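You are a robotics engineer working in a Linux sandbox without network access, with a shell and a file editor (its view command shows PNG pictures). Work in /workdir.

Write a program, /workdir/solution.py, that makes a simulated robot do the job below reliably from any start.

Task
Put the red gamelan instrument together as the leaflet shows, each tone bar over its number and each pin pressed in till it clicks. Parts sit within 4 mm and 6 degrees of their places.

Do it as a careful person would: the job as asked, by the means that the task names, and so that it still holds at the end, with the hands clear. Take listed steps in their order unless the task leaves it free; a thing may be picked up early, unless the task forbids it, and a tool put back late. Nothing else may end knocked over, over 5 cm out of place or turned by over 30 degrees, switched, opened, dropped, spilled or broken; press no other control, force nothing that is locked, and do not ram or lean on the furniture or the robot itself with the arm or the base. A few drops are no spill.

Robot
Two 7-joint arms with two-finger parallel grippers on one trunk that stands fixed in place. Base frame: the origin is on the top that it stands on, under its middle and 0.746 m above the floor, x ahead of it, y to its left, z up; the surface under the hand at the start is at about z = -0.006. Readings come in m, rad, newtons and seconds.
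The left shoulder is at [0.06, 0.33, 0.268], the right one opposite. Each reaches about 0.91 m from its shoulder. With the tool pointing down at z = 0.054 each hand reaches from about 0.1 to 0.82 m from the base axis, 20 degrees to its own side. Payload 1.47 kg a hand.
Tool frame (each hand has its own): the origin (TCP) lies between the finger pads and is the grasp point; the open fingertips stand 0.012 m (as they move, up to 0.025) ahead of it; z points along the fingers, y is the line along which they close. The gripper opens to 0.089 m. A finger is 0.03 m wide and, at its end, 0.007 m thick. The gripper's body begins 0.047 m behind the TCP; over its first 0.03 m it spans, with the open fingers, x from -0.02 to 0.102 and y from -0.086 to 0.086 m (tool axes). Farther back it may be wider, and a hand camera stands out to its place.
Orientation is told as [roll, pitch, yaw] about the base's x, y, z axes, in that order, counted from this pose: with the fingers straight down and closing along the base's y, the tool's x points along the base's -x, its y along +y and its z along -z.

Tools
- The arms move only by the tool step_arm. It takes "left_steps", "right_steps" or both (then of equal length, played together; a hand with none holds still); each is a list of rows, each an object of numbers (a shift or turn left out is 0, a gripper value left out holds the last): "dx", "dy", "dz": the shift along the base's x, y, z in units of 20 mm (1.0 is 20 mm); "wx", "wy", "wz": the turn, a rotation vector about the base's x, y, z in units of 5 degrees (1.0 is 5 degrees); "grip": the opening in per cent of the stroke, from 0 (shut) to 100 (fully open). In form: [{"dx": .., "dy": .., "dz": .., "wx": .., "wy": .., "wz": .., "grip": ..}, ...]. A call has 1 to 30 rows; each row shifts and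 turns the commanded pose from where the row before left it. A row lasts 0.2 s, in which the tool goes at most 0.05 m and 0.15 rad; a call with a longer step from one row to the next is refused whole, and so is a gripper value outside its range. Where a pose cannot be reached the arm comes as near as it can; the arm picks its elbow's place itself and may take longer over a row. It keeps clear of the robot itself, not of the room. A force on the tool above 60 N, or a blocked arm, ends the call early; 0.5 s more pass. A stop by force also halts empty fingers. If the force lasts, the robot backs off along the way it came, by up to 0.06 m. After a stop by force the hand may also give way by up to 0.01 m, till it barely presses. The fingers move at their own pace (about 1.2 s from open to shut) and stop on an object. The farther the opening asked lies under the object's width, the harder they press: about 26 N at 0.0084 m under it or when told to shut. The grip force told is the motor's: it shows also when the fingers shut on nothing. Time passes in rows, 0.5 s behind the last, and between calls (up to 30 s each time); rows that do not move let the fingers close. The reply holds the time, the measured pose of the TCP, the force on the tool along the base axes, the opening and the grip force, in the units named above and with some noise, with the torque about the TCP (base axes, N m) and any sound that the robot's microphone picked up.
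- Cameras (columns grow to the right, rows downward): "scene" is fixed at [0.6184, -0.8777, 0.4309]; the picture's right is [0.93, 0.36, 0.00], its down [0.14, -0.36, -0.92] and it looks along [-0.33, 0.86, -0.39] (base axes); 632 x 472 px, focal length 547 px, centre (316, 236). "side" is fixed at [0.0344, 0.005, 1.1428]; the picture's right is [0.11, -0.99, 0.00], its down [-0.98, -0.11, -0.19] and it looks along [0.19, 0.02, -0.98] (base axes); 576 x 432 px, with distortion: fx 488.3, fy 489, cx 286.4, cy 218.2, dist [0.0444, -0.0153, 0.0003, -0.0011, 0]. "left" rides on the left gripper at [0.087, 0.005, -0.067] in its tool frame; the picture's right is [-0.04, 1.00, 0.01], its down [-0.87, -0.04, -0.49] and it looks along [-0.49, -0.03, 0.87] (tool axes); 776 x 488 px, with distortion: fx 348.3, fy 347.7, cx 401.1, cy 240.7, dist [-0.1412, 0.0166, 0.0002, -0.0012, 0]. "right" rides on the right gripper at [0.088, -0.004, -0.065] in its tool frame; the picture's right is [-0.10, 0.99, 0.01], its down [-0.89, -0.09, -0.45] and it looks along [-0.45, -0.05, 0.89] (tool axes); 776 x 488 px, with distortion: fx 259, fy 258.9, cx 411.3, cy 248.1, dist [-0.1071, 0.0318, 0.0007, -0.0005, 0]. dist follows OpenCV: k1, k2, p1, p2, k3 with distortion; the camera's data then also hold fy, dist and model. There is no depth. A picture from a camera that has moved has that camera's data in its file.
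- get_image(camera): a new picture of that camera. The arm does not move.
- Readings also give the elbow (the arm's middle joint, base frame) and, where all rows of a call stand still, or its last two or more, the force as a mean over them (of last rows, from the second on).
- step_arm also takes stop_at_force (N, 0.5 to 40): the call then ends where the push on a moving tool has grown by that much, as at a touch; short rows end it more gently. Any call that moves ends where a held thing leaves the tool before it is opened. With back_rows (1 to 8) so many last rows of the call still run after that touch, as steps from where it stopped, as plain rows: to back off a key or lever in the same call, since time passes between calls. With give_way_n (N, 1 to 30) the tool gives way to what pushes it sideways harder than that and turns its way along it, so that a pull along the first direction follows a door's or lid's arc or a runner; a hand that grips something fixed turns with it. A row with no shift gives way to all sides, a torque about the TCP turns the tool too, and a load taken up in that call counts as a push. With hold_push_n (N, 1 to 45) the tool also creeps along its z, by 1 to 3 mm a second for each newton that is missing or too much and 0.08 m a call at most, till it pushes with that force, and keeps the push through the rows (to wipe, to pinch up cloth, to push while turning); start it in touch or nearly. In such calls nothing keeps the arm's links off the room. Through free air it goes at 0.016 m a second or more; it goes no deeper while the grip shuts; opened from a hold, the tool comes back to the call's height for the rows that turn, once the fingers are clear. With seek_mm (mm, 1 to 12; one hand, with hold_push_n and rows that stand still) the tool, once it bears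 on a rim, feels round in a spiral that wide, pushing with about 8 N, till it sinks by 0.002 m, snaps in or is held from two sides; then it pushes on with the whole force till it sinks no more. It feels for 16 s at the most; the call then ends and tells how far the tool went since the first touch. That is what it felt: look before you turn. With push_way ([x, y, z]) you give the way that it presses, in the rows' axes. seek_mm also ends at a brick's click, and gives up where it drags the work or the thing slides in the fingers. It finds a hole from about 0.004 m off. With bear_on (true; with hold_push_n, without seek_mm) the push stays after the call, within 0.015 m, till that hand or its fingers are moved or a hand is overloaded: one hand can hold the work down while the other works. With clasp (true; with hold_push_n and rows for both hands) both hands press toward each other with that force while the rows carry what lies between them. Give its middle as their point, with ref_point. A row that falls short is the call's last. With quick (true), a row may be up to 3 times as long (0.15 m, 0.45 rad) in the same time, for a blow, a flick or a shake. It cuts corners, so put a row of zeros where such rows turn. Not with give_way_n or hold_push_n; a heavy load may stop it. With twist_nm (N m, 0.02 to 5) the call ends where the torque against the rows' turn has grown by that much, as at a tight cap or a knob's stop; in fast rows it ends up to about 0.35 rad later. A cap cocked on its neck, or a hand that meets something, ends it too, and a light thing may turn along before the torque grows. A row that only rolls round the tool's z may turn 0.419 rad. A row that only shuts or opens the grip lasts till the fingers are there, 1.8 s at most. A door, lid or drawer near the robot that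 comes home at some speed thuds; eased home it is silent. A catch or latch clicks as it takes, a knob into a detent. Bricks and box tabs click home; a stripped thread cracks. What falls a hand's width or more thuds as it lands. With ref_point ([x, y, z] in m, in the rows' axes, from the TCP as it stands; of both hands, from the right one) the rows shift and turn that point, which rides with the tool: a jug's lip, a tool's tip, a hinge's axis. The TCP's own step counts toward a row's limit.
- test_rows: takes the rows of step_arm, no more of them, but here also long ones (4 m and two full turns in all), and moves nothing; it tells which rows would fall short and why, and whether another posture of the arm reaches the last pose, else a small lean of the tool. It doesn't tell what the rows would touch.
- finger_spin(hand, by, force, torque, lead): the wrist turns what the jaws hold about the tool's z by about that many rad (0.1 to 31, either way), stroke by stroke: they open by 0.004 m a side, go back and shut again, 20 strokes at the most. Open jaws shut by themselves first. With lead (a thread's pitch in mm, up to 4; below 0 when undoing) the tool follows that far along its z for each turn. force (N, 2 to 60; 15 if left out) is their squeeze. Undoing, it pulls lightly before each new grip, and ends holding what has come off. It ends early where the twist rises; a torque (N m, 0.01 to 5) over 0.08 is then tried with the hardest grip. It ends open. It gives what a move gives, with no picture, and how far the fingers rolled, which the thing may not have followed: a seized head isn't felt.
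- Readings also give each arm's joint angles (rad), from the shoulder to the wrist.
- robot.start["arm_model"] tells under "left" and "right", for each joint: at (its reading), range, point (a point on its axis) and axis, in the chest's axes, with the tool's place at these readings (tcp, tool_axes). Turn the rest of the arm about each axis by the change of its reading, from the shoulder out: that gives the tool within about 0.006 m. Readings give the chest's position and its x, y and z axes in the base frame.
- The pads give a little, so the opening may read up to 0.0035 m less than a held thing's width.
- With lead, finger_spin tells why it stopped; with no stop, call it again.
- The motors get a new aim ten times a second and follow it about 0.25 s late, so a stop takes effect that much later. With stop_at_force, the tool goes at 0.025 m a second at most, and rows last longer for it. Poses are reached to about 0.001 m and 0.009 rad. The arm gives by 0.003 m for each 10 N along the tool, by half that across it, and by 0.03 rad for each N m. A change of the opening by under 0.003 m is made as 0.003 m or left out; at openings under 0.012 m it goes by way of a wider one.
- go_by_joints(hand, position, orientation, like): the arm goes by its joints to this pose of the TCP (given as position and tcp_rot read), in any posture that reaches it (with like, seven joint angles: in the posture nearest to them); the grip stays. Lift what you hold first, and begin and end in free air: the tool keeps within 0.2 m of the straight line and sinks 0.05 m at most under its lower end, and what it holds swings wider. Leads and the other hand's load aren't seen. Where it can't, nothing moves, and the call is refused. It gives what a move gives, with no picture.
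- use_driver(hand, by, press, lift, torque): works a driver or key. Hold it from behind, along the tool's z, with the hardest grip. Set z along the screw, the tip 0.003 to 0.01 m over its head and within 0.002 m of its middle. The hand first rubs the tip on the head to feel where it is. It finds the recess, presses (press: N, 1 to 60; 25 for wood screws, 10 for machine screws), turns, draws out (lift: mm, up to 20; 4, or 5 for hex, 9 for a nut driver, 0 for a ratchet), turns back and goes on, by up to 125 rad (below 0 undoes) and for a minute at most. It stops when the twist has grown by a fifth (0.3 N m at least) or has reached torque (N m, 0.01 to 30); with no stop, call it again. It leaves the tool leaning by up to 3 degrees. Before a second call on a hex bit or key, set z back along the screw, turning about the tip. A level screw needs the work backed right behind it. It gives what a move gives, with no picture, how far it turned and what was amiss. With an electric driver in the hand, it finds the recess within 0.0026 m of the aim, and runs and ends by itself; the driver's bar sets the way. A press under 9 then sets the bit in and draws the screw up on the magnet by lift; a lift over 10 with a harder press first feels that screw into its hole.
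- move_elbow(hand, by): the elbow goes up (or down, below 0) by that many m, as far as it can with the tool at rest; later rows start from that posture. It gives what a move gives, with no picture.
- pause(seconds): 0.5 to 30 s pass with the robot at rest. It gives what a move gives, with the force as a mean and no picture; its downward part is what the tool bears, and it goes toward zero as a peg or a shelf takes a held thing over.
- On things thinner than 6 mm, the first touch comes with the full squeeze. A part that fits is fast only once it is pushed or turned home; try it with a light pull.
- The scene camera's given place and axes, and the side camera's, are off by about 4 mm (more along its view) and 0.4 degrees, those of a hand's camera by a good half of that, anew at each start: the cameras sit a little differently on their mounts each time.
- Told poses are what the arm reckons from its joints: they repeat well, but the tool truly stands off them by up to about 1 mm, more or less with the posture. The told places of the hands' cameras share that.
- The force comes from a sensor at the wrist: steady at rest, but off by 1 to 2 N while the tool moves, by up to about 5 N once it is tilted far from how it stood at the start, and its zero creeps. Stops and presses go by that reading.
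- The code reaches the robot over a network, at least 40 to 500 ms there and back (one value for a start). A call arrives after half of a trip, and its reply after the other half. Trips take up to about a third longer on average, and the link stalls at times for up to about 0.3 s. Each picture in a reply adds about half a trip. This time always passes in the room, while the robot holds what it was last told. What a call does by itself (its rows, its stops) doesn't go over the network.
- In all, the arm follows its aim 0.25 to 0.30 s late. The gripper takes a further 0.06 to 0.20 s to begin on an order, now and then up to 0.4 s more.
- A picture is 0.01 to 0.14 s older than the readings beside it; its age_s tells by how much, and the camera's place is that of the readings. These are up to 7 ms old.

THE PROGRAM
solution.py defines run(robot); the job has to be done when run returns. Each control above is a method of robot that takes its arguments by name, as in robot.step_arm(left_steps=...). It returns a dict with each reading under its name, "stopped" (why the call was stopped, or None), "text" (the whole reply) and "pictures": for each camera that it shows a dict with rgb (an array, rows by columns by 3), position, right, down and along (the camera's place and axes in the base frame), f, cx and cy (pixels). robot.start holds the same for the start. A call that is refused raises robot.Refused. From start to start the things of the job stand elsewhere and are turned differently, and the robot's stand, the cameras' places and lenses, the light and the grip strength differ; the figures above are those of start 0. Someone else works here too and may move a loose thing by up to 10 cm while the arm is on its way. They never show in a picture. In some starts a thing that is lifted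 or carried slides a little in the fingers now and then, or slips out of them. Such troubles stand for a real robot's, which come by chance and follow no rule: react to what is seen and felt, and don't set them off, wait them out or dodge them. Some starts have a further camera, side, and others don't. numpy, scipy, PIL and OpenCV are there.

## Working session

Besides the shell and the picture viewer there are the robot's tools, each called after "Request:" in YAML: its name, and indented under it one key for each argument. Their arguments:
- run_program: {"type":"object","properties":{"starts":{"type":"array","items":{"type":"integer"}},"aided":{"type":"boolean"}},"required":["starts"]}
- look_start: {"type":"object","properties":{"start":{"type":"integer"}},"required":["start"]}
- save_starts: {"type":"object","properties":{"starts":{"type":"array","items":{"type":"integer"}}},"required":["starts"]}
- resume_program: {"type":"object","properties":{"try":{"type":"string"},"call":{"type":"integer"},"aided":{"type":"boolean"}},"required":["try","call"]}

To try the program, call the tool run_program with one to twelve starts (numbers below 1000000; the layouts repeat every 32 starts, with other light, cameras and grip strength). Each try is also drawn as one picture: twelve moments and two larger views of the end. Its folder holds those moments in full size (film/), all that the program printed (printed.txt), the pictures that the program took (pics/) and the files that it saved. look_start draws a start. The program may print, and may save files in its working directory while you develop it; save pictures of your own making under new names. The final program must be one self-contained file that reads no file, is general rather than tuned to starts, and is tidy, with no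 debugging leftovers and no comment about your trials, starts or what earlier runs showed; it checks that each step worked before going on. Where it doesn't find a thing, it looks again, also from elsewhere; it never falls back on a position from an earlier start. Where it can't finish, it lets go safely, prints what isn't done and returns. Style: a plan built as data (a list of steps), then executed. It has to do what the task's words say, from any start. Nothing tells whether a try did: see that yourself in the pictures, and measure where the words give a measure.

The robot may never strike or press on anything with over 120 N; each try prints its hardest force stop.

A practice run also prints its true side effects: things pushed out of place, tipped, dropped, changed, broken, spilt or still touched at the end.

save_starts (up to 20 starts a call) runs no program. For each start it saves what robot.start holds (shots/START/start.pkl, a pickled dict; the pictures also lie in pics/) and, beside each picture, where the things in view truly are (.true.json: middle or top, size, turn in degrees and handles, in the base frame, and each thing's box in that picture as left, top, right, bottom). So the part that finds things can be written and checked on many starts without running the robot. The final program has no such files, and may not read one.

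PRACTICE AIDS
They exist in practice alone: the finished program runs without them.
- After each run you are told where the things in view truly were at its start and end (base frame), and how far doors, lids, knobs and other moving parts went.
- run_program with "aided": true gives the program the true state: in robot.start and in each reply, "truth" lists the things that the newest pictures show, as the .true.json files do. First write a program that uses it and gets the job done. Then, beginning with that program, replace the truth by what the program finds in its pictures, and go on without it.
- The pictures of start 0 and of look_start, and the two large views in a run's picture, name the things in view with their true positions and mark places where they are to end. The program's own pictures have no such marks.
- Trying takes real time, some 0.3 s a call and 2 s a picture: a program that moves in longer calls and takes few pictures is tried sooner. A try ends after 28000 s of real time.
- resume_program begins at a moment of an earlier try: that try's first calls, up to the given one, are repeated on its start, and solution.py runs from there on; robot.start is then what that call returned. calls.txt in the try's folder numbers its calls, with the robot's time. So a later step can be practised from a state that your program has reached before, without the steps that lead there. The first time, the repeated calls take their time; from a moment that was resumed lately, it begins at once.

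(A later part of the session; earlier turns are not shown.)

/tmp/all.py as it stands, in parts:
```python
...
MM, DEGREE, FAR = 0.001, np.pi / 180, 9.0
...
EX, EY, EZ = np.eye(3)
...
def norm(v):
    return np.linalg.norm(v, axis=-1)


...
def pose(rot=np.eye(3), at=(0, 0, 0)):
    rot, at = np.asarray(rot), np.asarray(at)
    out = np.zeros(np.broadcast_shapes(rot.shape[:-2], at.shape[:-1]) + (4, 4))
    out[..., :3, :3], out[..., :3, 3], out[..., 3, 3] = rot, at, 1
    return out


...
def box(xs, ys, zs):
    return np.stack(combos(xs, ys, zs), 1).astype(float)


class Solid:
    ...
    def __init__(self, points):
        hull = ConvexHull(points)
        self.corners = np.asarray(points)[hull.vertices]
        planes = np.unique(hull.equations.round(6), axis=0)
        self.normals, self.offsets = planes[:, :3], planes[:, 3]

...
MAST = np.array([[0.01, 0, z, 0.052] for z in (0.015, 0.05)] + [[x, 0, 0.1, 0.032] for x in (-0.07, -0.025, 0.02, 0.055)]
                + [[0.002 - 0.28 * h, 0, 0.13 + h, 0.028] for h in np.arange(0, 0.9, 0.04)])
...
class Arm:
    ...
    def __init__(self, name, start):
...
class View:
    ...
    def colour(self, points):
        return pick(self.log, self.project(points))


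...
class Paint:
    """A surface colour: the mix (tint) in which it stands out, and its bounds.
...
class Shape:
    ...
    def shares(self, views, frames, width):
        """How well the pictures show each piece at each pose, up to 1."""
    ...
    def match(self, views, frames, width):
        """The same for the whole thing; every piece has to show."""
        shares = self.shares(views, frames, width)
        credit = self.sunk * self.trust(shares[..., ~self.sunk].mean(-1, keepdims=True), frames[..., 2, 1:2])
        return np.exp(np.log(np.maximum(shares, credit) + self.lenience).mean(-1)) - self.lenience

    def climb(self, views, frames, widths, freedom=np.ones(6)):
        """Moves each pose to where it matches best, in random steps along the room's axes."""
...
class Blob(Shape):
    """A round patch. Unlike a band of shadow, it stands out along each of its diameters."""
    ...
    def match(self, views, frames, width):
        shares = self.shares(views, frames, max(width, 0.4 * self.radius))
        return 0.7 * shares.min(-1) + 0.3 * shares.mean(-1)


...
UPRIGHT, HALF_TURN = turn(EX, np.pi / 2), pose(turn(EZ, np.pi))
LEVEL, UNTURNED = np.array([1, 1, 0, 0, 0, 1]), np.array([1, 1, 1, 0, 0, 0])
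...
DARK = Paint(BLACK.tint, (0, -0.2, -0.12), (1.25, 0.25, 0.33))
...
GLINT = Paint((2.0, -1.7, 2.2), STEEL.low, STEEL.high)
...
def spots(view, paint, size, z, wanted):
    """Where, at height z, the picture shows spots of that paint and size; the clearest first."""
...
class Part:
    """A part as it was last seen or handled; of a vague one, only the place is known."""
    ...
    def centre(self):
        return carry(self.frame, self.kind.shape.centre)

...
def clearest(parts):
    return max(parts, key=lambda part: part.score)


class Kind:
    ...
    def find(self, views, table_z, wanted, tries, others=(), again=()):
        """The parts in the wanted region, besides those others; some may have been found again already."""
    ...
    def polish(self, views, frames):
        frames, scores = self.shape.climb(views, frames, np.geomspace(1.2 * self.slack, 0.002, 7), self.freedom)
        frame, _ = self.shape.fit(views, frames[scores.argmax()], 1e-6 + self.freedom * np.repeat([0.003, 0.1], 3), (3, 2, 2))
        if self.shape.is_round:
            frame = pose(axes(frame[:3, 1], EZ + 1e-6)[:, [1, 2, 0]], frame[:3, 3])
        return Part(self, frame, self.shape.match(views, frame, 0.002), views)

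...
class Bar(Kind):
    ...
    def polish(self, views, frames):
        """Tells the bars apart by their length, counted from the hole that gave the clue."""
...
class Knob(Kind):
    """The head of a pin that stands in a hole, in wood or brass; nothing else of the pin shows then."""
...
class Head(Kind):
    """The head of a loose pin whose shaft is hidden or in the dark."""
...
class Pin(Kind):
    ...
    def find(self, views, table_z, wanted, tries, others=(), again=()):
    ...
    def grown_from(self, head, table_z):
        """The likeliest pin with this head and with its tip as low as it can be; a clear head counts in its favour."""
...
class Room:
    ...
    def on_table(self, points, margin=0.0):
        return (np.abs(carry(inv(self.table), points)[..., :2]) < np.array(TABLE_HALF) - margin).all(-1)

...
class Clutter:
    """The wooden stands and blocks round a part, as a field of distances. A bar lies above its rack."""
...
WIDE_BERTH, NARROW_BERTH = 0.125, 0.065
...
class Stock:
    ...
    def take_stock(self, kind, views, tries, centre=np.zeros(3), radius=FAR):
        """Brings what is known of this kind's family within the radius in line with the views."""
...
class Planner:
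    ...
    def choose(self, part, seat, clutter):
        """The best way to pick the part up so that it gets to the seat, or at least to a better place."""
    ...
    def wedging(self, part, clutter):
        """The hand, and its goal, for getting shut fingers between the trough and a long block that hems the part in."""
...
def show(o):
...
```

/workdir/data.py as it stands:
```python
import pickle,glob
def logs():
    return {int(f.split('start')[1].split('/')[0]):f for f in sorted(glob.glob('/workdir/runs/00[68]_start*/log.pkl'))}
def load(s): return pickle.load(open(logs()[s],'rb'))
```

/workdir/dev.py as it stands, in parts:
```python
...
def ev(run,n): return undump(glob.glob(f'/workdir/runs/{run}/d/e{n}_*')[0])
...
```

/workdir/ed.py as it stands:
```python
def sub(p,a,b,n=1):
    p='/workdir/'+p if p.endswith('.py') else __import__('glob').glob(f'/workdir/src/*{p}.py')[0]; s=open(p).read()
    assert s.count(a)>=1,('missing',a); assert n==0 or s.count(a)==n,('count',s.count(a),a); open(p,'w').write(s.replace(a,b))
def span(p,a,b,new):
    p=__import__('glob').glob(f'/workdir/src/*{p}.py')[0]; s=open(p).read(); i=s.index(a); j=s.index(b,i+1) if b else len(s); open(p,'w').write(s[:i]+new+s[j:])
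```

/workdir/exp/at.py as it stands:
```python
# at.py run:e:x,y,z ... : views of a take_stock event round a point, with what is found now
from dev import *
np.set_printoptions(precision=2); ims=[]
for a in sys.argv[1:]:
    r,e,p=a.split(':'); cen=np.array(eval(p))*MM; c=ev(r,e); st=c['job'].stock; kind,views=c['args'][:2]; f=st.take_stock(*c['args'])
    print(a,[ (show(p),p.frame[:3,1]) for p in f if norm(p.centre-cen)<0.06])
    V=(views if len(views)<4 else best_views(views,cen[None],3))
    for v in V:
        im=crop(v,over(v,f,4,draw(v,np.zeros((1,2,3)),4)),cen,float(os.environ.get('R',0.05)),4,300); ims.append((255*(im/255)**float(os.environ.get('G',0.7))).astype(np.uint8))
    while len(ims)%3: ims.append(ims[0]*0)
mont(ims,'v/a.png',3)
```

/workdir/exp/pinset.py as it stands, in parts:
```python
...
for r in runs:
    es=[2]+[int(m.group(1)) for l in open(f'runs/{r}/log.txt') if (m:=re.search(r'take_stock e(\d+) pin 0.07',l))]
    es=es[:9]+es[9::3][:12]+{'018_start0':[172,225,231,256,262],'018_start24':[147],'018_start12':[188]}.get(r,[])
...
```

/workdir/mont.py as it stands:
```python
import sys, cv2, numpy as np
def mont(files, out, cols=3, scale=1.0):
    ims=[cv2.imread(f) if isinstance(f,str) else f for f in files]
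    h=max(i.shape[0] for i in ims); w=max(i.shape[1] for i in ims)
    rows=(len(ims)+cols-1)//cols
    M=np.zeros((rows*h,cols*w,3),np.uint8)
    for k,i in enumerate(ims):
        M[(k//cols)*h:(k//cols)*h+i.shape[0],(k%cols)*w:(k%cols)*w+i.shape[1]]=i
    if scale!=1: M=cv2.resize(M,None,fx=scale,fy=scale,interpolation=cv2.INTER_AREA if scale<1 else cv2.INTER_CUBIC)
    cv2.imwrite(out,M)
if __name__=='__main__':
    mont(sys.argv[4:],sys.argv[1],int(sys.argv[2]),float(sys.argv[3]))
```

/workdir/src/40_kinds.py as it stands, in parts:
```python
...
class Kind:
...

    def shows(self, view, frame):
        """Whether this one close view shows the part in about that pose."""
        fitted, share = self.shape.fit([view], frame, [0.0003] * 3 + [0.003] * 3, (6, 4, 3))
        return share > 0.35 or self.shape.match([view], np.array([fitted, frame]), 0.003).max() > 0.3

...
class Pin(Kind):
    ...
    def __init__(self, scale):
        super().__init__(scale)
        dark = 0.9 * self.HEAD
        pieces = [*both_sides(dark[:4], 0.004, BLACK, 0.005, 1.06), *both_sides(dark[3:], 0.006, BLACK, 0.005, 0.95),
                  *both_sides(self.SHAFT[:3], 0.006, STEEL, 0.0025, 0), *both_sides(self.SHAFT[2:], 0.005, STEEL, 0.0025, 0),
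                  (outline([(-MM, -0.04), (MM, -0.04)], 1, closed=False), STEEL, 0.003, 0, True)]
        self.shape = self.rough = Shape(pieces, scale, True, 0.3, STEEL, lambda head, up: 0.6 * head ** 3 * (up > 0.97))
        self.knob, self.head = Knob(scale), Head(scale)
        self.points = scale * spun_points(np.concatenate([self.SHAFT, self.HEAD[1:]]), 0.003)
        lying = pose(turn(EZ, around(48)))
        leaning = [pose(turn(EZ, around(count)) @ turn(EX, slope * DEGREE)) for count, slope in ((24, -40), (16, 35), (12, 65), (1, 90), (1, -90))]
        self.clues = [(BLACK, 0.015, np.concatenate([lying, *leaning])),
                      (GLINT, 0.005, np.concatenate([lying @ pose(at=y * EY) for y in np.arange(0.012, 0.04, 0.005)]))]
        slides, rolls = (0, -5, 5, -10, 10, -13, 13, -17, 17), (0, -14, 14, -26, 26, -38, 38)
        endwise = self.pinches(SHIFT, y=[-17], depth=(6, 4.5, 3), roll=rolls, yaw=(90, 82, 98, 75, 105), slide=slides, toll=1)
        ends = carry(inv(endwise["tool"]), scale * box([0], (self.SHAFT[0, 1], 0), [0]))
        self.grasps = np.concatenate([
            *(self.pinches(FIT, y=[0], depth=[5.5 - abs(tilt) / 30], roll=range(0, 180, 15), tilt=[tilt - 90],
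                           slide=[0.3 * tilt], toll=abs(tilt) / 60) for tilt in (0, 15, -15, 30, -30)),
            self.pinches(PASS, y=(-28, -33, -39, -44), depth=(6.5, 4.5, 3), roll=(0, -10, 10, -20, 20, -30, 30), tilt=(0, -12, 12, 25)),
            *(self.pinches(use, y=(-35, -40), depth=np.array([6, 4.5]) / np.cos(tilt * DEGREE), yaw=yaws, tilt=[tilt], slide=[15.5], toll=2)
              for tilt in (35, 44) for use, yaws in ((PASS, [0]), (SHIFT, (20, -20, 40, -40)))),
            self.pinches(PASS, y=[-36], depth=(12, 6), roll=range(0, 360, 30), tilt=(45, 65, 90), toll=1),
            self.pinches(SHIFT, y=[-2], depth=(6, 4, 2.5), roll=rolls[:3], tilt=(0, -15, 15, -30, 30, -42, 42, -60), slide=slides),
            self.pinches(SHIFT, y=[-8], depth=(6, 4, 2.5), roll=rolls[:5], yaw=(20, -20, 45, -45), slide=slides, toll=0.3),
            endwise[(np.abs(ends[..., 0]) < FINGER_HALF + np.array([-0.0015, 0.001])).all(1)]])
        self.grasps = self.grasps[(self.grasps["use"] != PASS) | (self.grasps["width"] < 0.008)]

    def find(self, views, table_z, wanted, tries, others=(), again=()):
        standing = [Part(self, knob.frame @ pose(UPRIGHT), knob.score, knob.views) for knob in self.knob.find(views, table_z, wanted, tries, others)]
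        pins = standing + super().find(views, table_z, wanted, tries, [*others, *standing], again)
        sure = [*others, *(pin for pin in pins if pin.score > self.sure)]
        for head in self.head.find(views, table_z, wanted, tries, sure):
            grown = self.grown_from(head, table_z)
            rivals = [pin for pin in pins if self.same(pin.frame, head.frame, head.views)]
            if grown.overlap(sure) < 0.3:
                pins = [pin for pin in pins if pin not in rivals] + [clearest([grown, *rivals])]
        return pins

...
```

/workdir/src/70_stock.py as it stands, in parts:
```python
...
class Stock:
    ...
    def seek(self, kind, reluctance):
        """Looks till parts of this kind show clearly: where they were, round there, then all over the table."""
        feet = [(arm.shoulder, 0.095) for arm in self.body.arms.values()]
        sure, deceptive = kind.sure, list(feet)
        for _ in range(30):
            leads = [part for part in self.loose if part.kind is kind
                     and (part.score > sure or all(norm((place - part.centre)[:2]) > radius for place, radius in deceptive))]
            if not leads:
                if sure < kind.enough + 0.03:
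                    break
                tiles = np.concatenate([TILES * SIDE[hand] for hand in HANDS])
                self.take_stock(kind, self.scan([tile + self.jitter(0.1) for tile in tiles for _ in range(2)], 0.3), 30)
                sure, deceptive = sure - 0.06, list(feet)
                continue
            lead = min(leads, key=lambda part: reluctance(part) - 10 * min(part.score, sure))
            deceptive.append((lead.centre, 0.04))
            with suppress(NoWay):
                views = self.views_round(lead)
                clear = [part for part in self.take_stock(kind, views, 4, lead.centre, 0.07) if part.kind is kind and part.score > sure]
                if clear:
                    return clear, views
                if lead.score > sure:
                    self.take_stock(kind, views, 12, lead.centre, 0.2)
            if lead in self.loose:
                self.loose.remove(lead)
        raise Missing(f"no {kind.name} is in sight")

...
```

```bash
cd /workdir && cat > /tmp/b.py <<'E'
from dev import *
import re
for f in sorted(glob.glob('runs/03[04]*/log.txt')+glob.glob('runs/027*/log.txt')):
    L=open(f).read().split('\n'); r=f.split('/')[1]
    for i,l in enumerate(L):
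        m=re.search(r'choose e(\d+) <pin.*use 2 c [0-9.]* w (4[0-9]) ',l)
        if not m: continue
        out=[x for x in L[i:i+22] if '!!' in x or 'thud' in x]
        try: c=ev(r,m[1])
        except Exception as e: print(r,m[1],'no event'); continue
        job=c['job']; part,seat,cl=c['args'][:3]
        if not hasattr(job.body,'berth'): job.body.berth=WIDE_BERTH
        cl=Clutter(job.room,part,part.views) if not hasattr(cl,'field') else cl
        w0=job.planner.choose(part,seat,cl)
        g=part.kind.grasps; part.kind.grasps=g[g['width']<0.042]
        w1=job.planner.choose(part,seat,cl)
        h,goal=job.planner.wedging(part,cl)
        print(r,m[1],show(part),show(w0),'|',show(w1),'wedge',round(float(goal.cost),1),out[:1],flush=True)
E
./py /tmp/b.py
```

```text
027_start78 63 <pin [ 190.244 -375.18     3.879] 0.86> Way(8.1 right use 2 c 1.6 w 47 o 59) | Way(8.5 left use 2 c 1.2 w 14 o 26) wedge 1000.0 []
027_start79 86 <pin [427.167 167.958   1.393] 0.81> Way(11.0 right use 2 c 1.6 w 49 o 61) | Way(27.9 left use 1 c 1.4 w 5 o 12) wedge 1000.0 []
027_start83 98 <pin [ 447.95  -185.315   -1.005] 0.91> Way(7.8 left use 2 c 1.3 w 47 o 59) | Way(14.5 right use 1 c 0.5 w 5 o 12) wedge 1000.0 []
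027_start83 114 <pin [ 370.737 -126.064   -1.005] 0.91> Way(9.7 right use 2 c 2.2 w 17 o 23) | Way(9.7 right use 2 c 2.2 w 17 o 23) wedge 1000.0 []
030_start101 92 <pin [437.777 222.838   4.966] 0.90> Way(24.5 right use 2 c 2.1 w 49 o 61) | Way(34.2 left use 2 c 2.0 w 14 o 20) wedge 2.2 []
030_start101 94 <pin [444.914 273.557   4.966] 0.80> Way(25.9 left use 1 c 1.0 w 5 o 12) | Way(25.9 left use 1 c 1.0 w 5 o 12) wedge 1.6 []
030_start115 93 <pin [ 447.563 -186.041   -2.204] 0.83> Way(7.8 left use 2 c 1.3 w 47 o 59) | Way(13.8 left use 1 c 0.5 w 5 o 12) wedge 1000.0 []
030_start115 103 <pin [ 370.478 -125.163   -2.204] 0.94> Way(9.8 right use 2 c 2.2 w 17 o 23) | Way(9.8 right use 2 c 2.2 w 17 o 23) wedge 1000.0 []
030_start115 113 <pin [ 371.852 -237.025   -2.204] 0.89> Way(18.7 left use 1 c 1.4 w 5 o 12) | Way(19.0 left use 1 c 1.4 w 5 o 12) wedge 1000.0 []
030_start86 101 <pin [384.754  66.199   4.886] 0.91> Way(7.6 right use 2 c 1.3 w 48 o 60) | Way(7.7 right use 1 c 1.4 w 5 o 12) wedge 1000.0 []
030_start94 107 <pin [ 457.05  -138.71     0.686] 0.90> Way(7.5 left use 2 c 1.0 w 48 o 60) | Way(9.3 right use 1 c 1.4 w 5 o 12) wedge 1000.0 []
034_start129 119 <pin [224.005 -15.733  -0.716] 0.72> Way(7.3 right use 2 c 1.6 w 48 o 60) | Way(1000.0 None ) wedge 1000.0 ['[607 1238s]    . r go  p [291.6 -43.3 171.4] F [ 5.2 -3.7  0.3] w 21.1 stopped: stopped (right hand): the held thing left the tool; the commanded pose is now the measured one heard: thud']
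034_start140 103 <pin [396.037 162.821   5.593] 0.92> Way(8.1 right use 2 c 1.6 w 47 o 59) | Way(18.7 left use 1 c 1.4 w 5 o 12) wedge 0.3 []
034_start140 113 <pin [396.517  50.201   5.593] 0.91> Way(7.7 left use 2 c 1.2 w 14 o 20) | Way(7.7 left use 2 c 1.2 w 14 o 20) wedge 0.2 []
034_start141 64 <pin [ 500.624 -211.923    1.154] 0.68> Way(10.1 right use 2 c 1.8 w 49 o 55) | Way(10.1 right use 2 c 2.7 w 16 o 28) wedge 1000.0 []
034_start141 86 <pin [ 416.924 -135.435    1.154] 0.87> Way(32.4 left use 2 c 2.0 w 14 o 20) | Way(32.4 left use 2 c 2.0 w 14 o 20) wedge 0.4 ['[390 741s] !! pick_up e87 the fingers did not get hold of the pin']
034_start147 111 <pin [ 447.449 -184.85    -2.336] 0.91> Way(7.8 left use 2 c 1.3 w 47 o 59) | Way(14.1 right use 1 c 0.5 w 5 o 12) wedge 1000.0 []
034_start147 121 <pin [ 370.516 -125.576   -2.336] 0.94> Way(9.9 right use 2 c 2.2 w 17 o 23) | Way(9.9 right use 2 c 2.2 w 17 o 23) wedge 1000.0 []
034_start147 131 <pin [ 370.918 -238.748   -2.336] 0.92> Way(18.7 left use 1 c 1.4 w 5 o 12) | Way(19.0 left use 1 c 1.4 w 5 o 12) wedge 1000.0 []
034_start155 83 <pin [ 446.229 -120.283   -1.593] 0.92> Way(7.2 left use 2 c 1.3 w 48 o 60) | Way(7.7 left use 2 c 1.5 w 19 o 31) wedge 1000.0 ['[412 821s] !! pick_up e84 the fingers did not get hold of the pin']
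```

```bash
cd /workdir && cat > /tmp/e.py <<'E'
from ed import *
sub('kinds',"self.knob, self.head = Knob(scale), Head(scale)","self.knob, self.head, self.tip = Knob(scale), Head(scale), Blob(0.0017, GLINT, scale)")
sub('kinds',"slide=slides, toll=1)\n        ends","slide=slides, toll=3)\n        ends")
sub('kinds',"            grown = self.grown_from(head, table_z)\n","            grown = clearest([self.grown_from(head, table_z), self.upended_on(head, table_z)])\n")
sub('kinds','''    def shows(self, view, frame):
        return super().shows(view, frame) or (frame[2, 1] > 0.99 and self.knob.shows(view, pose(at=frame[:3, 3])))
''','''    def upended_on(self, head, table_z):
        """The pin that stands on this head, if that is on the table; its shaft is dark then, but its tip shines."""
        up = -self.scale * self.SHAFT[0, 1] * EZ
        middle = np.append(head.centre[:2], table_z + self.scale * self.HEAD[-1, 1])
        tips = pose(at=middle + up + box((-0.002, 0, 0.002), (-0.002, 0, 0.002), [0]))
        tips, scores = self.tip.climb(head.views, tips, [MM] * 4, LEVEL)
        score = min(scores.max(), head.score + 0.15) * (abs(head.centre[2] - middle[2]) < 0.008)
        return Part(self, pose(UPRIGHT.T, tips[scores.argmax(), :3, 3] - up), score, head.views)

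    def shows(self, view, frame):
        return super().shows(view, frame) or (abs(frame[2, 1]) > 0.99 and self.knob.shows(view, pose(at=frame[:3, 3])))
''')
sub('stock',"feet = [(arm.shoulder, 0.095) for arm in self.body.arms.values()]","feet = [(MAST[0, :3], 0.08), *((arm.shoulder, 0.095) for arm in self.body.arms.values())]")
E
PYTHONPATH=. python3 /tmp/e.py; sed -n 1,200p tap.py | grep -n "def undump" -A25; sed -n 671,730p runs/034_start141/log.txt | grep -v ' \. ' | cut -c1-400
```

```text
41:def undump(f):
42-    import gzip
43-    return Un(gzip.open(f, 'rb')).load()
44-_view_init, _correct = View.__init__, View.correct
45-def view_init(self, camera, picture, solids, balls):
46-    _view_init(self, camera, picture, solids, balls)
47-    if D.log:
48-        self.path = f'{D.dir}/v{D.n}.pkl'; pickle.dump((camera, dict(picture, rgb=cv2.imencode('.png', picture['rgb'], [cv2.IMWRITE_PNG_COMPRESSION, 1])[1])), open(f'd/v{D.n}.pkl', 'wb'))
49-def correct(self, fix, gains): self.gains = np.array(gains).tolist(); _correct(self, fix, gains)
50-View.__init__, View.correct = view_init, correct
51-class Halt(BaseException): pass
52-class Tap:
53-    def __init__(s, robot): s.robot, s.start, s.Refused = robot, robot.start, robot.Refused
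54-    def __getattr__(s, name):
55-        def f(**k):
56-            D.n += 1
57-            try: r = getattr(s.robot, name)(**k)
58-            except s.Refused as e: say('REFUSED', name, k.get('hand'), D.job.body.joints(k.get('hand', 'left')).round(2).tolist(), np.round(k.get('like', []), 2).tolist(), e); raise
59-            if r.get('truth'): D.truth = r['truth']
60-            if name == 'get_image':
61-                for h, load in (D.job.body.loads.items() if hasattr(D.job, 'stock') and r.get('truth') else []):
62-                    if load and h == k['camera']:
63-                        T = D.job.body.tool(h); mid = {'pin': (0, -17, 0), 'scroll': (-12.5, 25, 0)}.get(load.kind.name, (0, 0, 0)); c = carry(T @ load.frame, np.array(mid) * MM * load.kind.scale)
64-                        t = min(r['truth'], key=lambda t: norm(t['centre'] - c))
65-                        if norm(t['centre'] - c) < 0.05: say('   . HELD', load.kind.name, (t['centre'] - c) @ T[:3, :3] * 1e3, 'tilt', t.get('tilt'))
66-                return r
[624 1206s] !! carry_out e120 the pin slipped
[625 1208s] >> carry_out e125 press in the pin of tone bar 6
[633 1221s] take_stock e126 pin 0.07 -> <pin [198.5   4.2  15.2] 0.38> <pin [217.8  -3.1   3.3] 0.41> (1.0s)
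[633 1221s] take_stock e127 pin 0.2 -> <pin [198.5   4.2  15.2] 0.38> <pin [217.8  -3.1   3.3] 0.41> (2.2s)
[640 1234s] take_stock e128 pin 0.07 -> <pin [376.4  70.5   1.2] 0.92> (1.4s)
[640 1234s] choose e129 <pin [376.4  70.5   1.2] 0.92> -> Way(2.3 right use 1 c 0.1 w 5 o 17) (1.8s)
[640 1234s] >> pick_up e130 <pin [376.4  70.5   1.2] 0.92> Way(2.3 right use 1 c 0.1 w 5 o 17)
[651 1259s] >> hand_over e131 right
[659 1277s] >> insert e132 left press in the pin of tone bar 6
[661 1280s] REFUSED go_by_joints left [0.7, 0.01, 0.08, 2.31, 1.21, 0.6, 2.74] [1.26, 0.82, 0.0, 0.92, -0.0, 1.41, 1.18] it found no way there; nothing moved
[668 1292s] trough_drift   -> [ 0.2 -0.   0.   0.   0.  -0. ] (0.0s)
[668 1292s] seen_near   -> [ 0.1  0.1  0.  -0.   0.   0.3] (0.1s)
[674 1303s] >> press  left press in the pin of tone bar 6
```

```bash
cd /workdir && cat > /tmp/e.py <<'E'
from ed import *
sub('kinds','''        return super().shows(view, frame) or (abs(frame[2, 1]) > 0.99 and self.knob.shows(view, pose(at=frame[:3, 3])))
''','''        head = self.knob if frame[2, 1] > 0 else self.head
        return super().shows(view, frame) or (abs(frame[2, 1]) > 0.99 and head.shows(view, pose(at=frame[:3, 3])))
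''')
E
PYTHONPATH=. python3 /tmp/e.py; cat > /tmp/b.py <<'E'
from dev import *
import re
for f in sorted(glob.glob(sys.argv[1])):
    L=open(f).read().split('\n'); r=f.split('/')[1]
    for i,l in enumerate(L):
        m=re.search(r'take_stock e(\d+) pin',l)
        if not m: continue
        c=ev(r,m[1]); job=c['job']; kind,views,tries=c['args'][:3]; kind.__init__(kind.scale); cen,rad=(list(c['args'][3:])+[np.zeros(3),FAR][len(c['args'])-3:])
        w=lambda p:(norm((p-cen)[...,:2])<rad)&job.room.on_table(p)
        U=[(h,kind.upended_on(h,job.room.table_z)) for h in kind.head.find(views,job.room.table_z,w,tries)]
        U=[(round(h.score,2),show(u)) for h,u in U if u.score>0.25]
        if U: print(r,m[1],rad,U,flush=True)
E
(./py /tmp/b.py 'runs/034_start1[23]*/log.txt' > /tmp/o1 &  ./py /tmp/b.py 'runs/034_start1[45]*/log.txt' > /tmp/o2; wait; cat /tmp/o1 /tmp/o2)
```

```text
034_start129 59 0.07 [(np.float64(0.7), '<pin [550.796  52.134  15.458] 0.28>')]
034_start129 83 0.07 [(np.float64(0.6), '<pin [558.576 209.304  15.458] 0.28>')]
034_start129 101 0.07 [(np.float64(0.7), '<pin [417.287 -80.726  15.458] 0.25>')]
034_start129 107 0.07 [(np.float64(0.89), '<pin [ 439.882 -233.004   15.458] 0.26>')]
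034_start129 138 0.07 [(np.float64(0.46), '<pin [388.974 301.298  15.458] 0.41>')]
034_start129 171 0.07 [(np.float64(0.52), '<pin [389.033 301.904  15.458] 0.52>')]
034_start140 112 0.07 [(np.float64(0.59), '<pin [399.351  34.556  21.304] 0.32>')]
034_start141 2 9.0 [(np.float64(0.49), '<pin [454.783 -42.63   17.817] 0.30>')]
034_start141 92 0.07 [(np.float64(0.58), '<pin [ 425.044 -119.748   17.817] 0.26>')]
034_start141 126 0.07 [(np.float64(0.58), '<pin [201.293  -1.627  17.817] 0.73>')]
034_start141 127 0.2 [(np.float64(0.58), '<pin [201.293  -1.627  17.817] 0.73>')]
034_start141 135 9.0 [(np.float64(0.57), '<pin [200.082  -1.974  17.817] 0.45>')]
034_start141 141 9.0 [(np.float64(0.47), '<pin [201.373  -2.173  17.817] 0.55>')]
034_start141 143 9.0 [(np.float64(0.55), '<pin [201.19   -0.553  17.817] 0.37>')]
034_start141 150 9.0 [(np.float64(0.55), '<pin [200.97   -2.565  17.817] 0.31>')]
034_start141 159 9.0 [(np.float64(0.58), '<pin [200.845  -1.772  17.817] 0.34>')]
034_start141 169 9.0 [(np.float64(0.55), '<pin [200.898  -1.256  17.817] 0.41>')]
034_start141 184 9.0 [(np.float64(0.47), '<pin [201.426  -1.822  17.817] 0.62>')]
034_start141 187 9.0 [(np.float64(0.67), '<pin [201.001  -1.343  17.817] 0.43>')]
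034_start147 104 0.07 [(np.float64(0.61), '<pin [293.824  49.221  13.449] 0.31>')]bash: 17279 Killed                     ./py /tmp/b.py 'runs/034_start1[45]*/log.txt' > /tmp/o2
```

```bash
cd /workdir && cat build.py; sed -n 66,140p tap.py; sed -n 620,628p runs/034_start141/calls.txt | cut -c1-200; grep -c REFUSED <(sed -n 1,672p runs/034_start141/log.txt); sed -n 668,676p runs/034_start141/log.txt | cut -c1-200
```

```text
"""python3 build.py [final] [key=value ...]   (dev options: until=sim s, resume=checkpoint, code=file)"""
import glob,sys,os
src=''.join(open(f).read() for f in sorted(glob.glob('/workdir/src/*.py')))
if 'final' not in sys.argv:
    opt=dict(a.split('=',1) for a in sys.argv[1:])
    if 'until' in opt: opt['until']=float(opt['until'])
    if 'code' in opt: opt['code']=open(opt['code']).read()
    if 'resume' in opt: opt['resume']=os.path.abspath(opt['resume'])
    src+=f'\nOPT = {opt!r}\n'+open('/workdir/tap.py').read()
compile(src,'solution.py','exec'); open('/workdir/solution.py','w').write(src); print(len(src.splitlines()),'lines')
                return r
            D.t = r['time']; h = k.get('hand') or ('left' if 'left_steps' in k else 'right')
            extra = {a: b for a, b in r.items() if not a.startswith(('left', 'right', 'chest', 'head')) and a not in ('time', 'text', 'pictures', 'truth') and b}
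            rows = k.get(h + '_steps', [])
            d = np.sum([[w.get(a, 0) * 20 for a in ('dx', 'dy', 'dz')] for w in rows], 0) if rows else ''
            say('   .', h[0], name[:2], d, *[f'{a[:9]}={b}' for a, b in k.items() if np.isscalar(b) and a != 'hand'], 'p', np.array(r[h + '_position']) * 1e3, 'F', np.array(r[h + '_contact_force']),
                f"w {r[h + '_gripper_width'] * 1e3:.1f}", *['TOUCH' if 'as much as was asked' in str(b) else f'{a}: {b}' for a, b in extra.items() if not a.startswith(('stopped ', 'stops so'))])
            if name == 'go_by_joints':
                q = np.array(r[h + '_joint angles']); B = D.job.body; A = B.arms[h]
                print(D.n, h, *B.joints(h), *np.round(k['like'], 3), *q, round(A.outreach(np.array([k['like']]))[0], 3), round(B.gap(h, q[None])[0], 3), round(r['time'] - B.now['time'], 2), file=open('joints.txt', 'a'))
            if extra: print(D.n, r['text'], file=open('texts.txt', 'a'))
            if D.t > OPT.get('until', 1e9): raise Halt
            return r
        return f
def tw(f): return np.r_[f[:3, 3] * 1e3, np.degrees(Rotation.from_matrix(f[:3, :3]).as_rotvec())]
def show(o):
    if isinstance(o, Part): return f'<{o.kind.name} {o.centre * 1e3} {o.score:.2f}>'
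    if isinstance(o, Way): return f'Way({o.cost:.1f} {o.hand} ' + (f"use {o.grasp['use']} c {o.grasp['cost']:.1f} w {o.grasp['width'] * 1e3:.0f} o {o.opening * 1e3:.0f})" if o.hand else ')')
    if isinstance(o, Goal): return f'Goal({o.cost:.1f} lean {np.degrees(lean(o.tool)):.0f})'
    if isinstance(o, Step): return o.task
    if isinstance(o, Kind): return o.name
    if isinstance(o, (list, tuple)): return ' '.join(filter(None, map(show, o)))
    if isinstance(o, (str, bool, np.bool_)): return str(o)
    if isinstance(o, float): return f'{o:.4g}'
    return ''
def watch(cls, name, save=False, before=None, after=None):
    if not hasattr(cls, name): return
    inner = getattr(cls, name)
    def f(self, *a, **k):
        tag = ''
        if save and D.log: D.ev += 1; tag = f'e{D.ev}'; dump(dict(job=D.job, args=a, n=D.n, truth=D.truth), f'd/{tag}_{name}.gz')
        pre = before(self, *a) if before else None; t = time.process_time(); A = show(a)
        if name in ('carry_out', 'pick_up', 'hand_over', 'insert', 'press', 'set_down'): say('>>', name, tag, A)
        try: r = inner(self, *a, **k)
        except Setback as e: say('!!', name, tag, e); raise
        if name not in ('carry_out', 'pick_up', 'hand_over', 'insert', 'press', 'set_down'):
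            say(name, tag, A, '->', after(self, pre, r, *a) if after else show(r), f'({time.process_time() - t:.1f}s)')
        return r
    setattr(cls, name, f)
def install():
    for n in ('carry_out', 'pick_up', 'hand_over', 'insert', 'set_down', 'make_room'): watch(Job, n, True)
    watch(Job, 'press'); watch(Stock, 'take_stock', True); watch(Planner, 'choose', True); watch(Stock, 'sits', True); watch(Kind, 'seen_near', False, None, lambda s, p, r, v, f: None if r is None else tw(inv(f) @ r))
    watch(Job, 'measure_load', True, lambda s, h, *a: s.body.loads[h].frame, lambda s, p, r, h, *a: f'{tw(pose(at=-0.018 * EZ) @ s.body.loads[h].frame @ inv(p) @ pose(at=0.018 * EZ))}')
    watch(Room, 'trough_drift', False, None, lambda s, p, r, *a: tw(inv(s.trough) @ r @ s.trough))
    watch(Room, 'follow_trough', False, lambda s, *a: s.trough, lambda s, p, r, *a: tw(inv(p) @ s.trough))
_run, _job_init = run, Job.__init__
def job_init(self, robot): D.job = self; _job_init(self, robot)
Job.__init__ = job_init
def run(robot):
    os.makedirs('d', exist_ok=True); D.log = open('log.txt', 'w'); D.dir = '/workdir/runs/' + os.path.basename(os.getcwd()) + '/d'; install(); tap = Tap(robot)
    say(os.getcwd())
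    try:
        if OPT.get('resume'):
            c = undump(OPT['resume'].replace('@', os.path.basename(os.getcwd()).split('start')[-1])); job = D.job = c['job']; job.body.robot = tap; job.__dict__.setdefault('begun', set()); D.n = c['n']
            job.body.call('pause', seconds=0.5)
            if OPT.get('code'): exec(OPT["code"], dict(G, job=job, c=c, plan=build_plan(job.room.scale), robot=tap))
            else: job.execute(build_plan(job.room.scale))
        else:
            if OPT.get('only'):
                ex = Job.execute; Job.execute = lambda s, plan: ex(s, [plan[int(k)] for k in OPT['only'].split(',')])
            _run(tap)
    except Halt: print('halted')
    except Exception: traceback.print_exc(file=D.log); D.log.flush(); print(traceback.format_exc()[-600:]); dump(dict(job=D.job, n=D.n), 'd/crash.gz')
    import resource
    print(f'real {time.time() - D.t0:.0f} cpu {time.process_time():.0f} sim {D.t:.0f} calls {D.n} MB {resource.getrusage(0).ru_maxrss // 1000}')
620 1194.1 s step_arm
621 1196.1 s step_arm
622 1198.3 s go_by_joints
623 1200.5 s go_by_joints
624 1206.5 s step_arm
625 1208.2 s step_arm
626 1211.2 s go_by_joints
627 1213.9 s go_by_joints
628 1217.3 s go_by_joints
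0
[623 1200s]    . l go  p [180.1  -0.  175.6] F [0.6 0.3 0.7] w 14.8
[624 1206s]    . l st [  -0.1    0.  -141.3] stop_at_f=6.0 p [180.4  -0.9  50.2] F [-0.3  0.1  2.1] w 0.0 stopped: stopped in row 27 (left hand): the held thing left the tool; the commanded pose is no
[624 1206s] !! set_down e124 the pin slipped
[624 1206s] !! carry_out e120 the pin slipped
[625 1208s]    . l st [  0.    0.  125.7] p [180.3  -0.7 176.3] F [0.6 0.4 0.9] w 0.0
[625 1208s] >> carry_out e125 press in the pin of tone bar 6
[626 1211s]    . l go  p [272.  386.8 560.1] F [ 0.1 -0.2  0.2] w 0.0
[627 1214s]    . r go  p [ 468.  -389.1  372.4] F [0.3 0.8 0.2] w 0.0
[628 1217s]    . r go  p [226.4  65.5 195.9] F [-0.1  1.  -1.3] w 0.0
```

```bash
cd /workdir && sed -n 1,40p tap.py | cut -c1-220; python3 build.py until=2600 resume=runs/034_start141/d/e125_carry_out.gz
```

```text
# ======================= development tap (never in the final file) =======================
import pickle, time, os, sys, io, traceback, types
np.set_printoptions(precision=1, suppress=True, linewidth=200)
G = globals(); D = types.SimpleNamespace(n=0, t=0, log=None, job=None, plan=None, ev=0, truth=None, t0=time.time())
def say(*a):
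    if D.log: print(f"[{D.n} {D.t:.0f}s]", *a, file=D.log, flush=True)
    else: print(*a)
class Pk(pickle.Pickler):
    def persistent_id(self, o):
        if isinstance(o, View): return ('view', o.path, o.frame.tolist(), getattr(o, 'gains', None), o.depth.astype(np.float16).tobytes())
        if isinstance(o, Kind): return ('kind', o.name, float(o.scale))
        if isinstance(o, Tap): return ('robot',)
        if isinstance(o, Step): return ('step', o.task, float(o.kind.scale))
        if isinstance(o, (Way, Goal, Step, Meeting)): return ('tuple', type(o).__name__, tuple(o))
        if isinstance(o, type) and G.get(o.__name__) is o and o.__name__ in OWN: return ('class', o.__name__)
OWN = 'Part Room Body Stock Planner Job Arm Solid Clutter'.split()
KINDS, VIEWS = {}, {}
Part.vague = False
def plan_of(scale):
    if scale not in KINDS: KINDS[scale] = _build_plan(scale)
    return KINDS[scale]
_build_plan = build_plan
def build_plan(scale): return plan_of(float(scale))
class Un(pickle.Unpickler):
    def persistent_load(self, p):
        if p[0] == 'view':
            if p[1] not in VIEWS:
                cam, pic = pickle.load(open(p[1], 'rb')); pic['rgb'] = cv2.imdecode(pic['rgb'], 1)
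                v = View.__new__(View); _view_init(v, cam, pic, [], MAST[:1]); v.path = p[1]; v.raw = pic['rgb']
                v.correct(inv(v.frame) @ np.array(p[2]), np.ones(3) if p[3] is None else p[3])
                v.depth = np.frombuffer(p[4], np.float16).astype(float).reshape(v.depth.shape); VIEWS[p[1]] = v
            return VIEWS[p[1]]
        if p[0] == 'kind': return next(s.kind for s in plan_of(p[2]) if s.kind.name == p[1])
        if p[0] == 'step': return next(s for s in plan_of(p[2]) if s.task == p[1])
        if p[0] == 'tuple': return G[p[1]](*p[2]) if len(p[2]) == len(G[p[1]]._fields) else p[2]
        return G[p[1]] if p[0] == 'class' else None
def dump(o, f):
    import gzip
    with gzip.open(f, 'wb', 1) as h: Pk(h).dump(o)
2231 lines
```

Request:
resume_program:
  try: "034_start141"
  call: 625

```text
start 141: the simulator could not run this start; take another
```

```bash
cd /workdir; ls runs | tail -3; free -m; ps aux --sort=-rss | head -5 | cut -c1-200; df -h /workdir /tmp | cat; ls runs/035* 2>/dev/null | head
```

```text
034_start144
034_start147
034_start155
               total        used        free      shared  buff/cache   available
Mem:            3984         284        3779          13          89        3700
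Swap:              0           0           0
USER       PID %CPU %MEM    VSZ   RSS TTY      STAT START   TIME COMMAND
root         1  0.5  0.3  68568 15496 ?        S<Ll Jan04   8:03 /process_api --firecracker-init --addr 0.0.0.0:2024 --max-ws-buffer-size 32768 --block-local-connections --log-vsock-port 5002 --contro
agent    17345  0.0  0.1   7112  4204 ?        R    19:17   0:00 ps aux --sort=-rss
agent      450  0.0  0.0   6088  3564 ?        Ss   Jan04   0:01 bash /dev/fd/3
Filesystem      Size  Used Avail Use% Mounted on
/dev/vda        252G   23G   59G  28% /
/dev/vda        252G   23G   59G  28% /
```

Request:
resume_program:
  try: "034_start141"
  call: 625

```text
start 141: the program ran to its end; ended at 2603 s after 807 calls; force stops 0; side effects: none; picture: runs/036_start141/film.png
truly, at the start (base frame, m): saron trough middle [0.287, -0.201, 0.032], turned -95.0 degrees; tone bar middle [0.191, -0.604, 0.017], turned -155.0 degrees; tone bar middle [0.389, 0.182, 0.018], turned 3.0 degrees; tone bar middle [0.451, 0.192, 0.018], turned 5.0 degrees; tone bar middle [0.303, 0.18, 0.018], turned -172.0 degrees; tone bar middle [0.263, -0.556, 0.017], turned -164.0 degrees; tone bar middle [0.236, 0.184, 0.018], turned 15.0 degrees; tone bar middle [0.142, -0.635, 0.017], turned -151.0 degrees; end scroll middle [0.59, 0.114, 0.013], turned 107.0 degrees; end scroll middle [0.44, -0.416, 0.046], turned 96.0 degrees; wooden mallet middle [0.514, -0.565, 0.022], turned -95.0 degrees; bar pin middle [0.497, -0.283, 0.001], turned -34.0 degrees; bar pin middle [0.378, 0.07, 0.001], turned 143.0 degrees; bar pin middle [0.417, -0.134, 0.001], turned -16.0 degrees; bar pin middle [0.089, -0.227, 0.001], turned -125.0 degrees; bar pin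 middle [0.468, -0.028, 0.001], turned 139.0 degrees
truly, at the end (base frame, m): saron trough middle [0.287, -0.201, 0.032], turned -95.0 degrees; tone bar middle [0.328, -0.032, 0.055], turned -94.0 degrees; tone bar middle [0.321, -0.089, 0.055], turned -95.0 degrees; tone bar middle [0.316, -0.146, 0.055], turned -95.0 degrees; tone bar middle [0.311, -0.204, 0.055], turned -95.0 degrees; tone bar middle [0.307, -0.26, 0.055], turned -95.0 degrees; tone bar middle [0.302, -0.317, 0.055], turned -94.0 degrees; tone bar middle [0.298, -0.374, 0.055], turned -95.0 degrees; end scroll middle [0.59, 0.114, 0.013], turned 107.0 degrees; end scroll middle [0.44, -0.416, 0.046], turned 96.0 degrees; wooden mallet middle [0.514, -0.565, 0.022], turned -95.0 degrees; bar pin middle [0.273, -0.028, 0.054], turned -178.0 degrees; bar pin middle [0.267, -0.313, 0.052], turned 89.0 degrees; bar pin middle [0.269, -0.199, 0.052], turned 58.0 degrees; bar pin middle [0.201, -0.002, 0.018], turned -13.0 degrees; bar pin middle [0.268, -0.257, 0.052], turned -108.0 degrees
Trying to press in the pin of tone bar 7: the pin is no longer where it was
Trying to press in the pin of tone bar 7: the pin is no longer where it was
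Trying to press in the pin of tone bar 7: no pin is in sight
Trying to press in the pin of tone bar 7: the pin is no longer where it was
halted
real 3496 cpu 465 sim 2603 calls 1432 MB 402
```

```bash
cd /workdir; grep -v '    \. ' runs/036_start141/log.txt | cut -c1-260 | head -50
```

```text
[0 0s] /workdir/runs/036_start141
[626 1210s] >> carry_out e1 press in the pin of tone bar 6
[634 1222s] take_stock e2 pin 0.07 -> <pin [201.5  -1.7  19.9] 0.37> (1.6s)
[634 1222s] take_stock e3 pin 0.2 -> <pin [201.5  -1.7  20.1] 0.38> (2.7s)
[641 1236s] take_stock e4 pin 0.07 -> <pin [376.7  70.3   1.2] 0.93> (1.5s)
[641 1236s] choose e5 <pin [376.7  70.3   1.2] 0.93> -> Way(2.3 right use 1 c 0.1 w 5 o 17) (2.1s)
[641 1236s] >> pick_up e6 <pin [376.7  70.3   1.2] 0.93> Way(2.3 right use 1 c 0.1 w 5 o 17)
[652 1262s] >> hand_over e7 right
[660 1280s] >> insert e8 left press in the pin of tone bar 6
[665 1291s] trough_drift   -> [ 0.2 -0.3  0.   0.   0.   0. ] (0.0s)
[665 1291s] seen_near   -> [ 0.2 -0.1  0.  -0.   0.   0.3] (0.1s)
[671 1302s] >> press  left press in the pin of tone bar 6
[683 1317s] >> carry_out e9 press in the pin of tone bar 7
[690 1326s] take_stock e10 pin 0.07 ->  (1.4s)
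[726 1373s] take_stock e11 pin -> <pin [ 119.  -216.    88.4] 0.39> <pin [-4.2 42.1 62.8] 0.36> (20.3s)
[732 1402s] take_stock e12 pin 0.07 ->  (1.4s)
[765 1442s] take_stock e13 pin -> <pin [119.3 355.   60.5] 0.43> <pin [-4.3 41.9 58.4] 0.42> <pin [  85.3 -247.1   37.1] 0.37> (16.6s)
[801 1501s] take_stock e14 pin -> <pin [-5.2 41.9 59.4] 0.41> <pin [-2.8 53.5  1.2] 0.37> <pin [200.7  -1.1  17.8] 0.45> (9.9s)
[809 1522s] take_stock e15 pin 0.07 -> <pin [-8.9 42.8 66.4] 0.44> (0.6s)
[809 1522s] choose e16 <pin [-8.9 42.8 66.4] 0.44> -> Way(12.6 left use 2 c 4.4 w 49 o 61) (0.6s)
[809 1522s] make_room e17 <pin [-8.9 42.8 66.4] 0.44> -> False (0.0s)
[809 1522s] >> pick_up e18 <pin [-8.9 42.8 66.4] 0.44> Way(12.6 left use 2 c 4.4 w 49 o 61)
[816 1539s] !! pick_up e18 the pin is no longer where it was
[816 1539s] !! carry_out e9 the pin is no longer where it was
[817 1540s] >> carry_out e19 press in the pin of tone bar 7
[824 1548s] take_stock e20 pin 0.07 ->  (0.7s)
[861 1599s] take_stock e21 pin -> <pin [699.4 416.6   1.2] 0.42> <pin [-26.2 333.    1.2] 0.38> <pin [-27.7  27.5  48.6] 0.50> <pin [201.5  -1.2  17.8] 0.55> (16.8s)
[867 1624s] take_stock e22 pin 0.07 ->  (1.5s)
[867 1624s] take_stock e23 pin 0.2 ->  (1.7s)
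[873 1635s] take_stock e24 pin 0.07 ->  (0.5s)
[910 1690s] take_stock e25 pin -> <pin [604.9 -14.2  10.4] 0.50> <pin [-1.5 63.8 85.3] 0.43> <pin [-20.  -46.7  58.9] 0.42> <pin [29.7 53.3 22.4] 0.40> <pin [-33.8 -23.3  69.7] 0.38> <pin [-25.2 330.2   2.3] 0.35> (17.6s)
[916 1716s] take_stock e26 pin 0.07 -> <pin [605.1 -15.7  10.5] 0.37> (1.2s)
[916 1716s] take_stock e27 pin 0.2 -> <pin [605.1 -15.7  10.5] 0.37> <pin [450.4  31.4  15.2] 0.48> (3.1s)
[924 1731s] take_stock e28 pin 0.07 ->  (1.6s)
[924 1731s] take_stock e29 pin 0.2 -> <pin [402.9 -81.   64.5] 0.42> <pin [601.6 -20.2   1.2] 0.38> (2.8s)
[932 1746s] take_stock e30 pin 0.07 ->  (0.9s)
[969 1798s] take_stock e31 pin -> <pin [  6.8 -76.3  86.7] 0.42> <pin [595.4   9.3  62.2] 0.42> <pin [128.4 367.6  26.7] 0.37> <pin [763.   42.7  13.9] 0.37> <pin [584.9  16.   87.9] 0.36> (17.5s)
[975 1822s] take_stock e32 pin 0.07 ->  (0.9s)
[975 1822s] take_stock e33 pin 0.2 -> <pin [756.3 -36.5   1.2] 0.40> <pin [385.1  29.6  -1.3] 0.42> (2.5s)
[983 1837s] take_stock e34 pin 0.07 ->  (1.0s)
[991 1852s] take_stock e35 pin 0.07 -> <pin [ -9.3 -49.   86. ] 0.50> (0.6s)
[991 1852s] choose e36 <pin [ -9.3 -49.   86. ] 0.50> -> Way(2.5 left use 1 c 0.5 w 5 o 17) (1.7s)
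[991 1852s] >> pick_up e37 <pin [ -9.3 -49.   86. ] 0.50> Way(2.5 left use 1 c 0.5 w 5 o 17)
[997 1865s] !! pick_up e37 the pin is no longer where it was
[997 1865s] !! carry_out e19 the pin is no longer where it was
[998 1866s] >> carry_out e38 press in the pin of tone bar 7
[1005 1873s] take_stock e39 pin 0.07 ->  (1.3s)
[1041 1920s] take_stock e40 pin -> <pin [127.  323.7  66.2] 0.36> <pin [200.4  -1.2  17.8] 0.63> (16.9s)
[1048 1946s] take_stock e41 pin 0.07 ->  (1.2s)
[1048 1946s] take_stock e42 pin 0.2 ->  (1.8s)
```

```bash
cd /workdir && cat > /tmp/a.py <<'E'
from dev import *
for r,e in (('034_start141',126),('036_start141',2),('036_start141',22),('036_start141',41)):
    c=ev(r,e); st=c['job'].stock; R=c['job'].room; kind,views=c['args'][:2]
    w=lambda p: norm((p-[0.201,-0.002,0])[...,:2])<0.05
    print(r,e,[len(spots(v,DARK,0.015,R.table_z+0.0075,w)) for v in views],[ (h.centre,h.score) for h in kind.head.find(views,R.table_z,w,4)])
    cen=np.array([0.2013,-0.0016,R.table_z+0.008])
    h=kind.head.polish(views,pose(at=cen[None])); print(' polish',h.centre,h.score,kind.head.shape.shares(views,h.frame,0.0035))
    print([v.colour(cen[None]+[0.004,0,0])@Paint.MEASURES for v in views])
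    print(' up',show(kind.upended_on(h,R.table_z)), kind.shape.shares(views,pose(UPRIGHT.T,cen),0.002),kind.shape.match(views,pose(UPRIGHT.T,cen),0.002))
    print([show(p) for p in st.take_stock(*c['args'])])
E
./py /tmp/a.py; ./py exp/at.py 036_start141:2:201,-2,15 036_start141:22:201,-2,15
```

```text
034_start141 126 [1, 1, 1] [(array([ 0.201, -0.001,  0.004]), np.float64(0.5817782281346028))]
 polish [ 0.201 -0.002  0.005] 0.5542325534169521 [0.557 0.686 0.629 0.591 0.556 0.555 0.659 0.536]
[array([[ 1.203, -0.036,  0.072]]), array([[ 1.26 , -0.443,  0.063]]), array([[ 1.258, -0.007,  0.075]])]
 up <pin [201.353  -1.571  17.817] 0.70> [0.718 0.735 0.416 0.461 0.051 0.053 0.031 0.047 0.243] 0.24772761375604396
['<pin [198.55    4.236  15.241] 0.38>', '<pin [201.293  -1.627  17.817] 0.73>']
036_start141 2 [1, 1, 1] []
 polish [ 0.201 -0.002  0.002] 0.5061500356196237 [0.538 0.693 0.522 0.501 0.496 0.491 0.563 0.523]
[array([[ 1.228, -0.021,  0.076]]), array([[ 1.321, -0.517,  0.058]]), array([[ 1.261, -0.028,  0.086]])]
 up <pin [201.215  -1.655  17.817] 0.66> [0.623 0.666 0.349 0.411 0.231 0.206 0.012 0.    0.299] 0.2682423152012959
['<pin [201.497  -1.741  19.94 ] 0.37>']
036_start141 22 [1, 1, 1] []
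 polish [ 0.201 -0.001  0.001] 0.16397757851524994 [0.142 0.381 0.437 0.216 0.403 0.222 0.142 0.124]
[array([[ 1.46 , -0.018,  0.039]]), array([[ 1.705, -0.054,  0.026]]), array([[ 1.287, -0.028,  0.048]])]
 up <pin [200.54   -1.327  17.817] 0.31> [0.235 0.285 0.18  0.244 0.144 0.159 0.219 0.157 0.24 ] 0.2049985069971288
[]
036_start141 41 [1, 0, 1] []
 polish [ 0.201 -0.002  0.002] 0.32186862238854064 [0.342 0.404 0.502 0.299 0.346 0.414 0.356 0.331]
[array([[ 1.227, -0.076,  0.102]]), array([[ 1.701, -0.005,  0.016]]), array([[1.29 , 0.008, 0.092]])]
 up <pin [201.327  -1.539  17.817] 0.47> [0.309 0.389 0.242 0.277 0.058 0.1   0.105 0.043 0.114] 0.16825877699698932
[]
036_start141:2:201,-2,15 [('<pin [201.5   -1.74  19.94] 0.37>', array([-0.03, -0.  , -1.  ]))]
036_start141:22:201,-2,15 []
```

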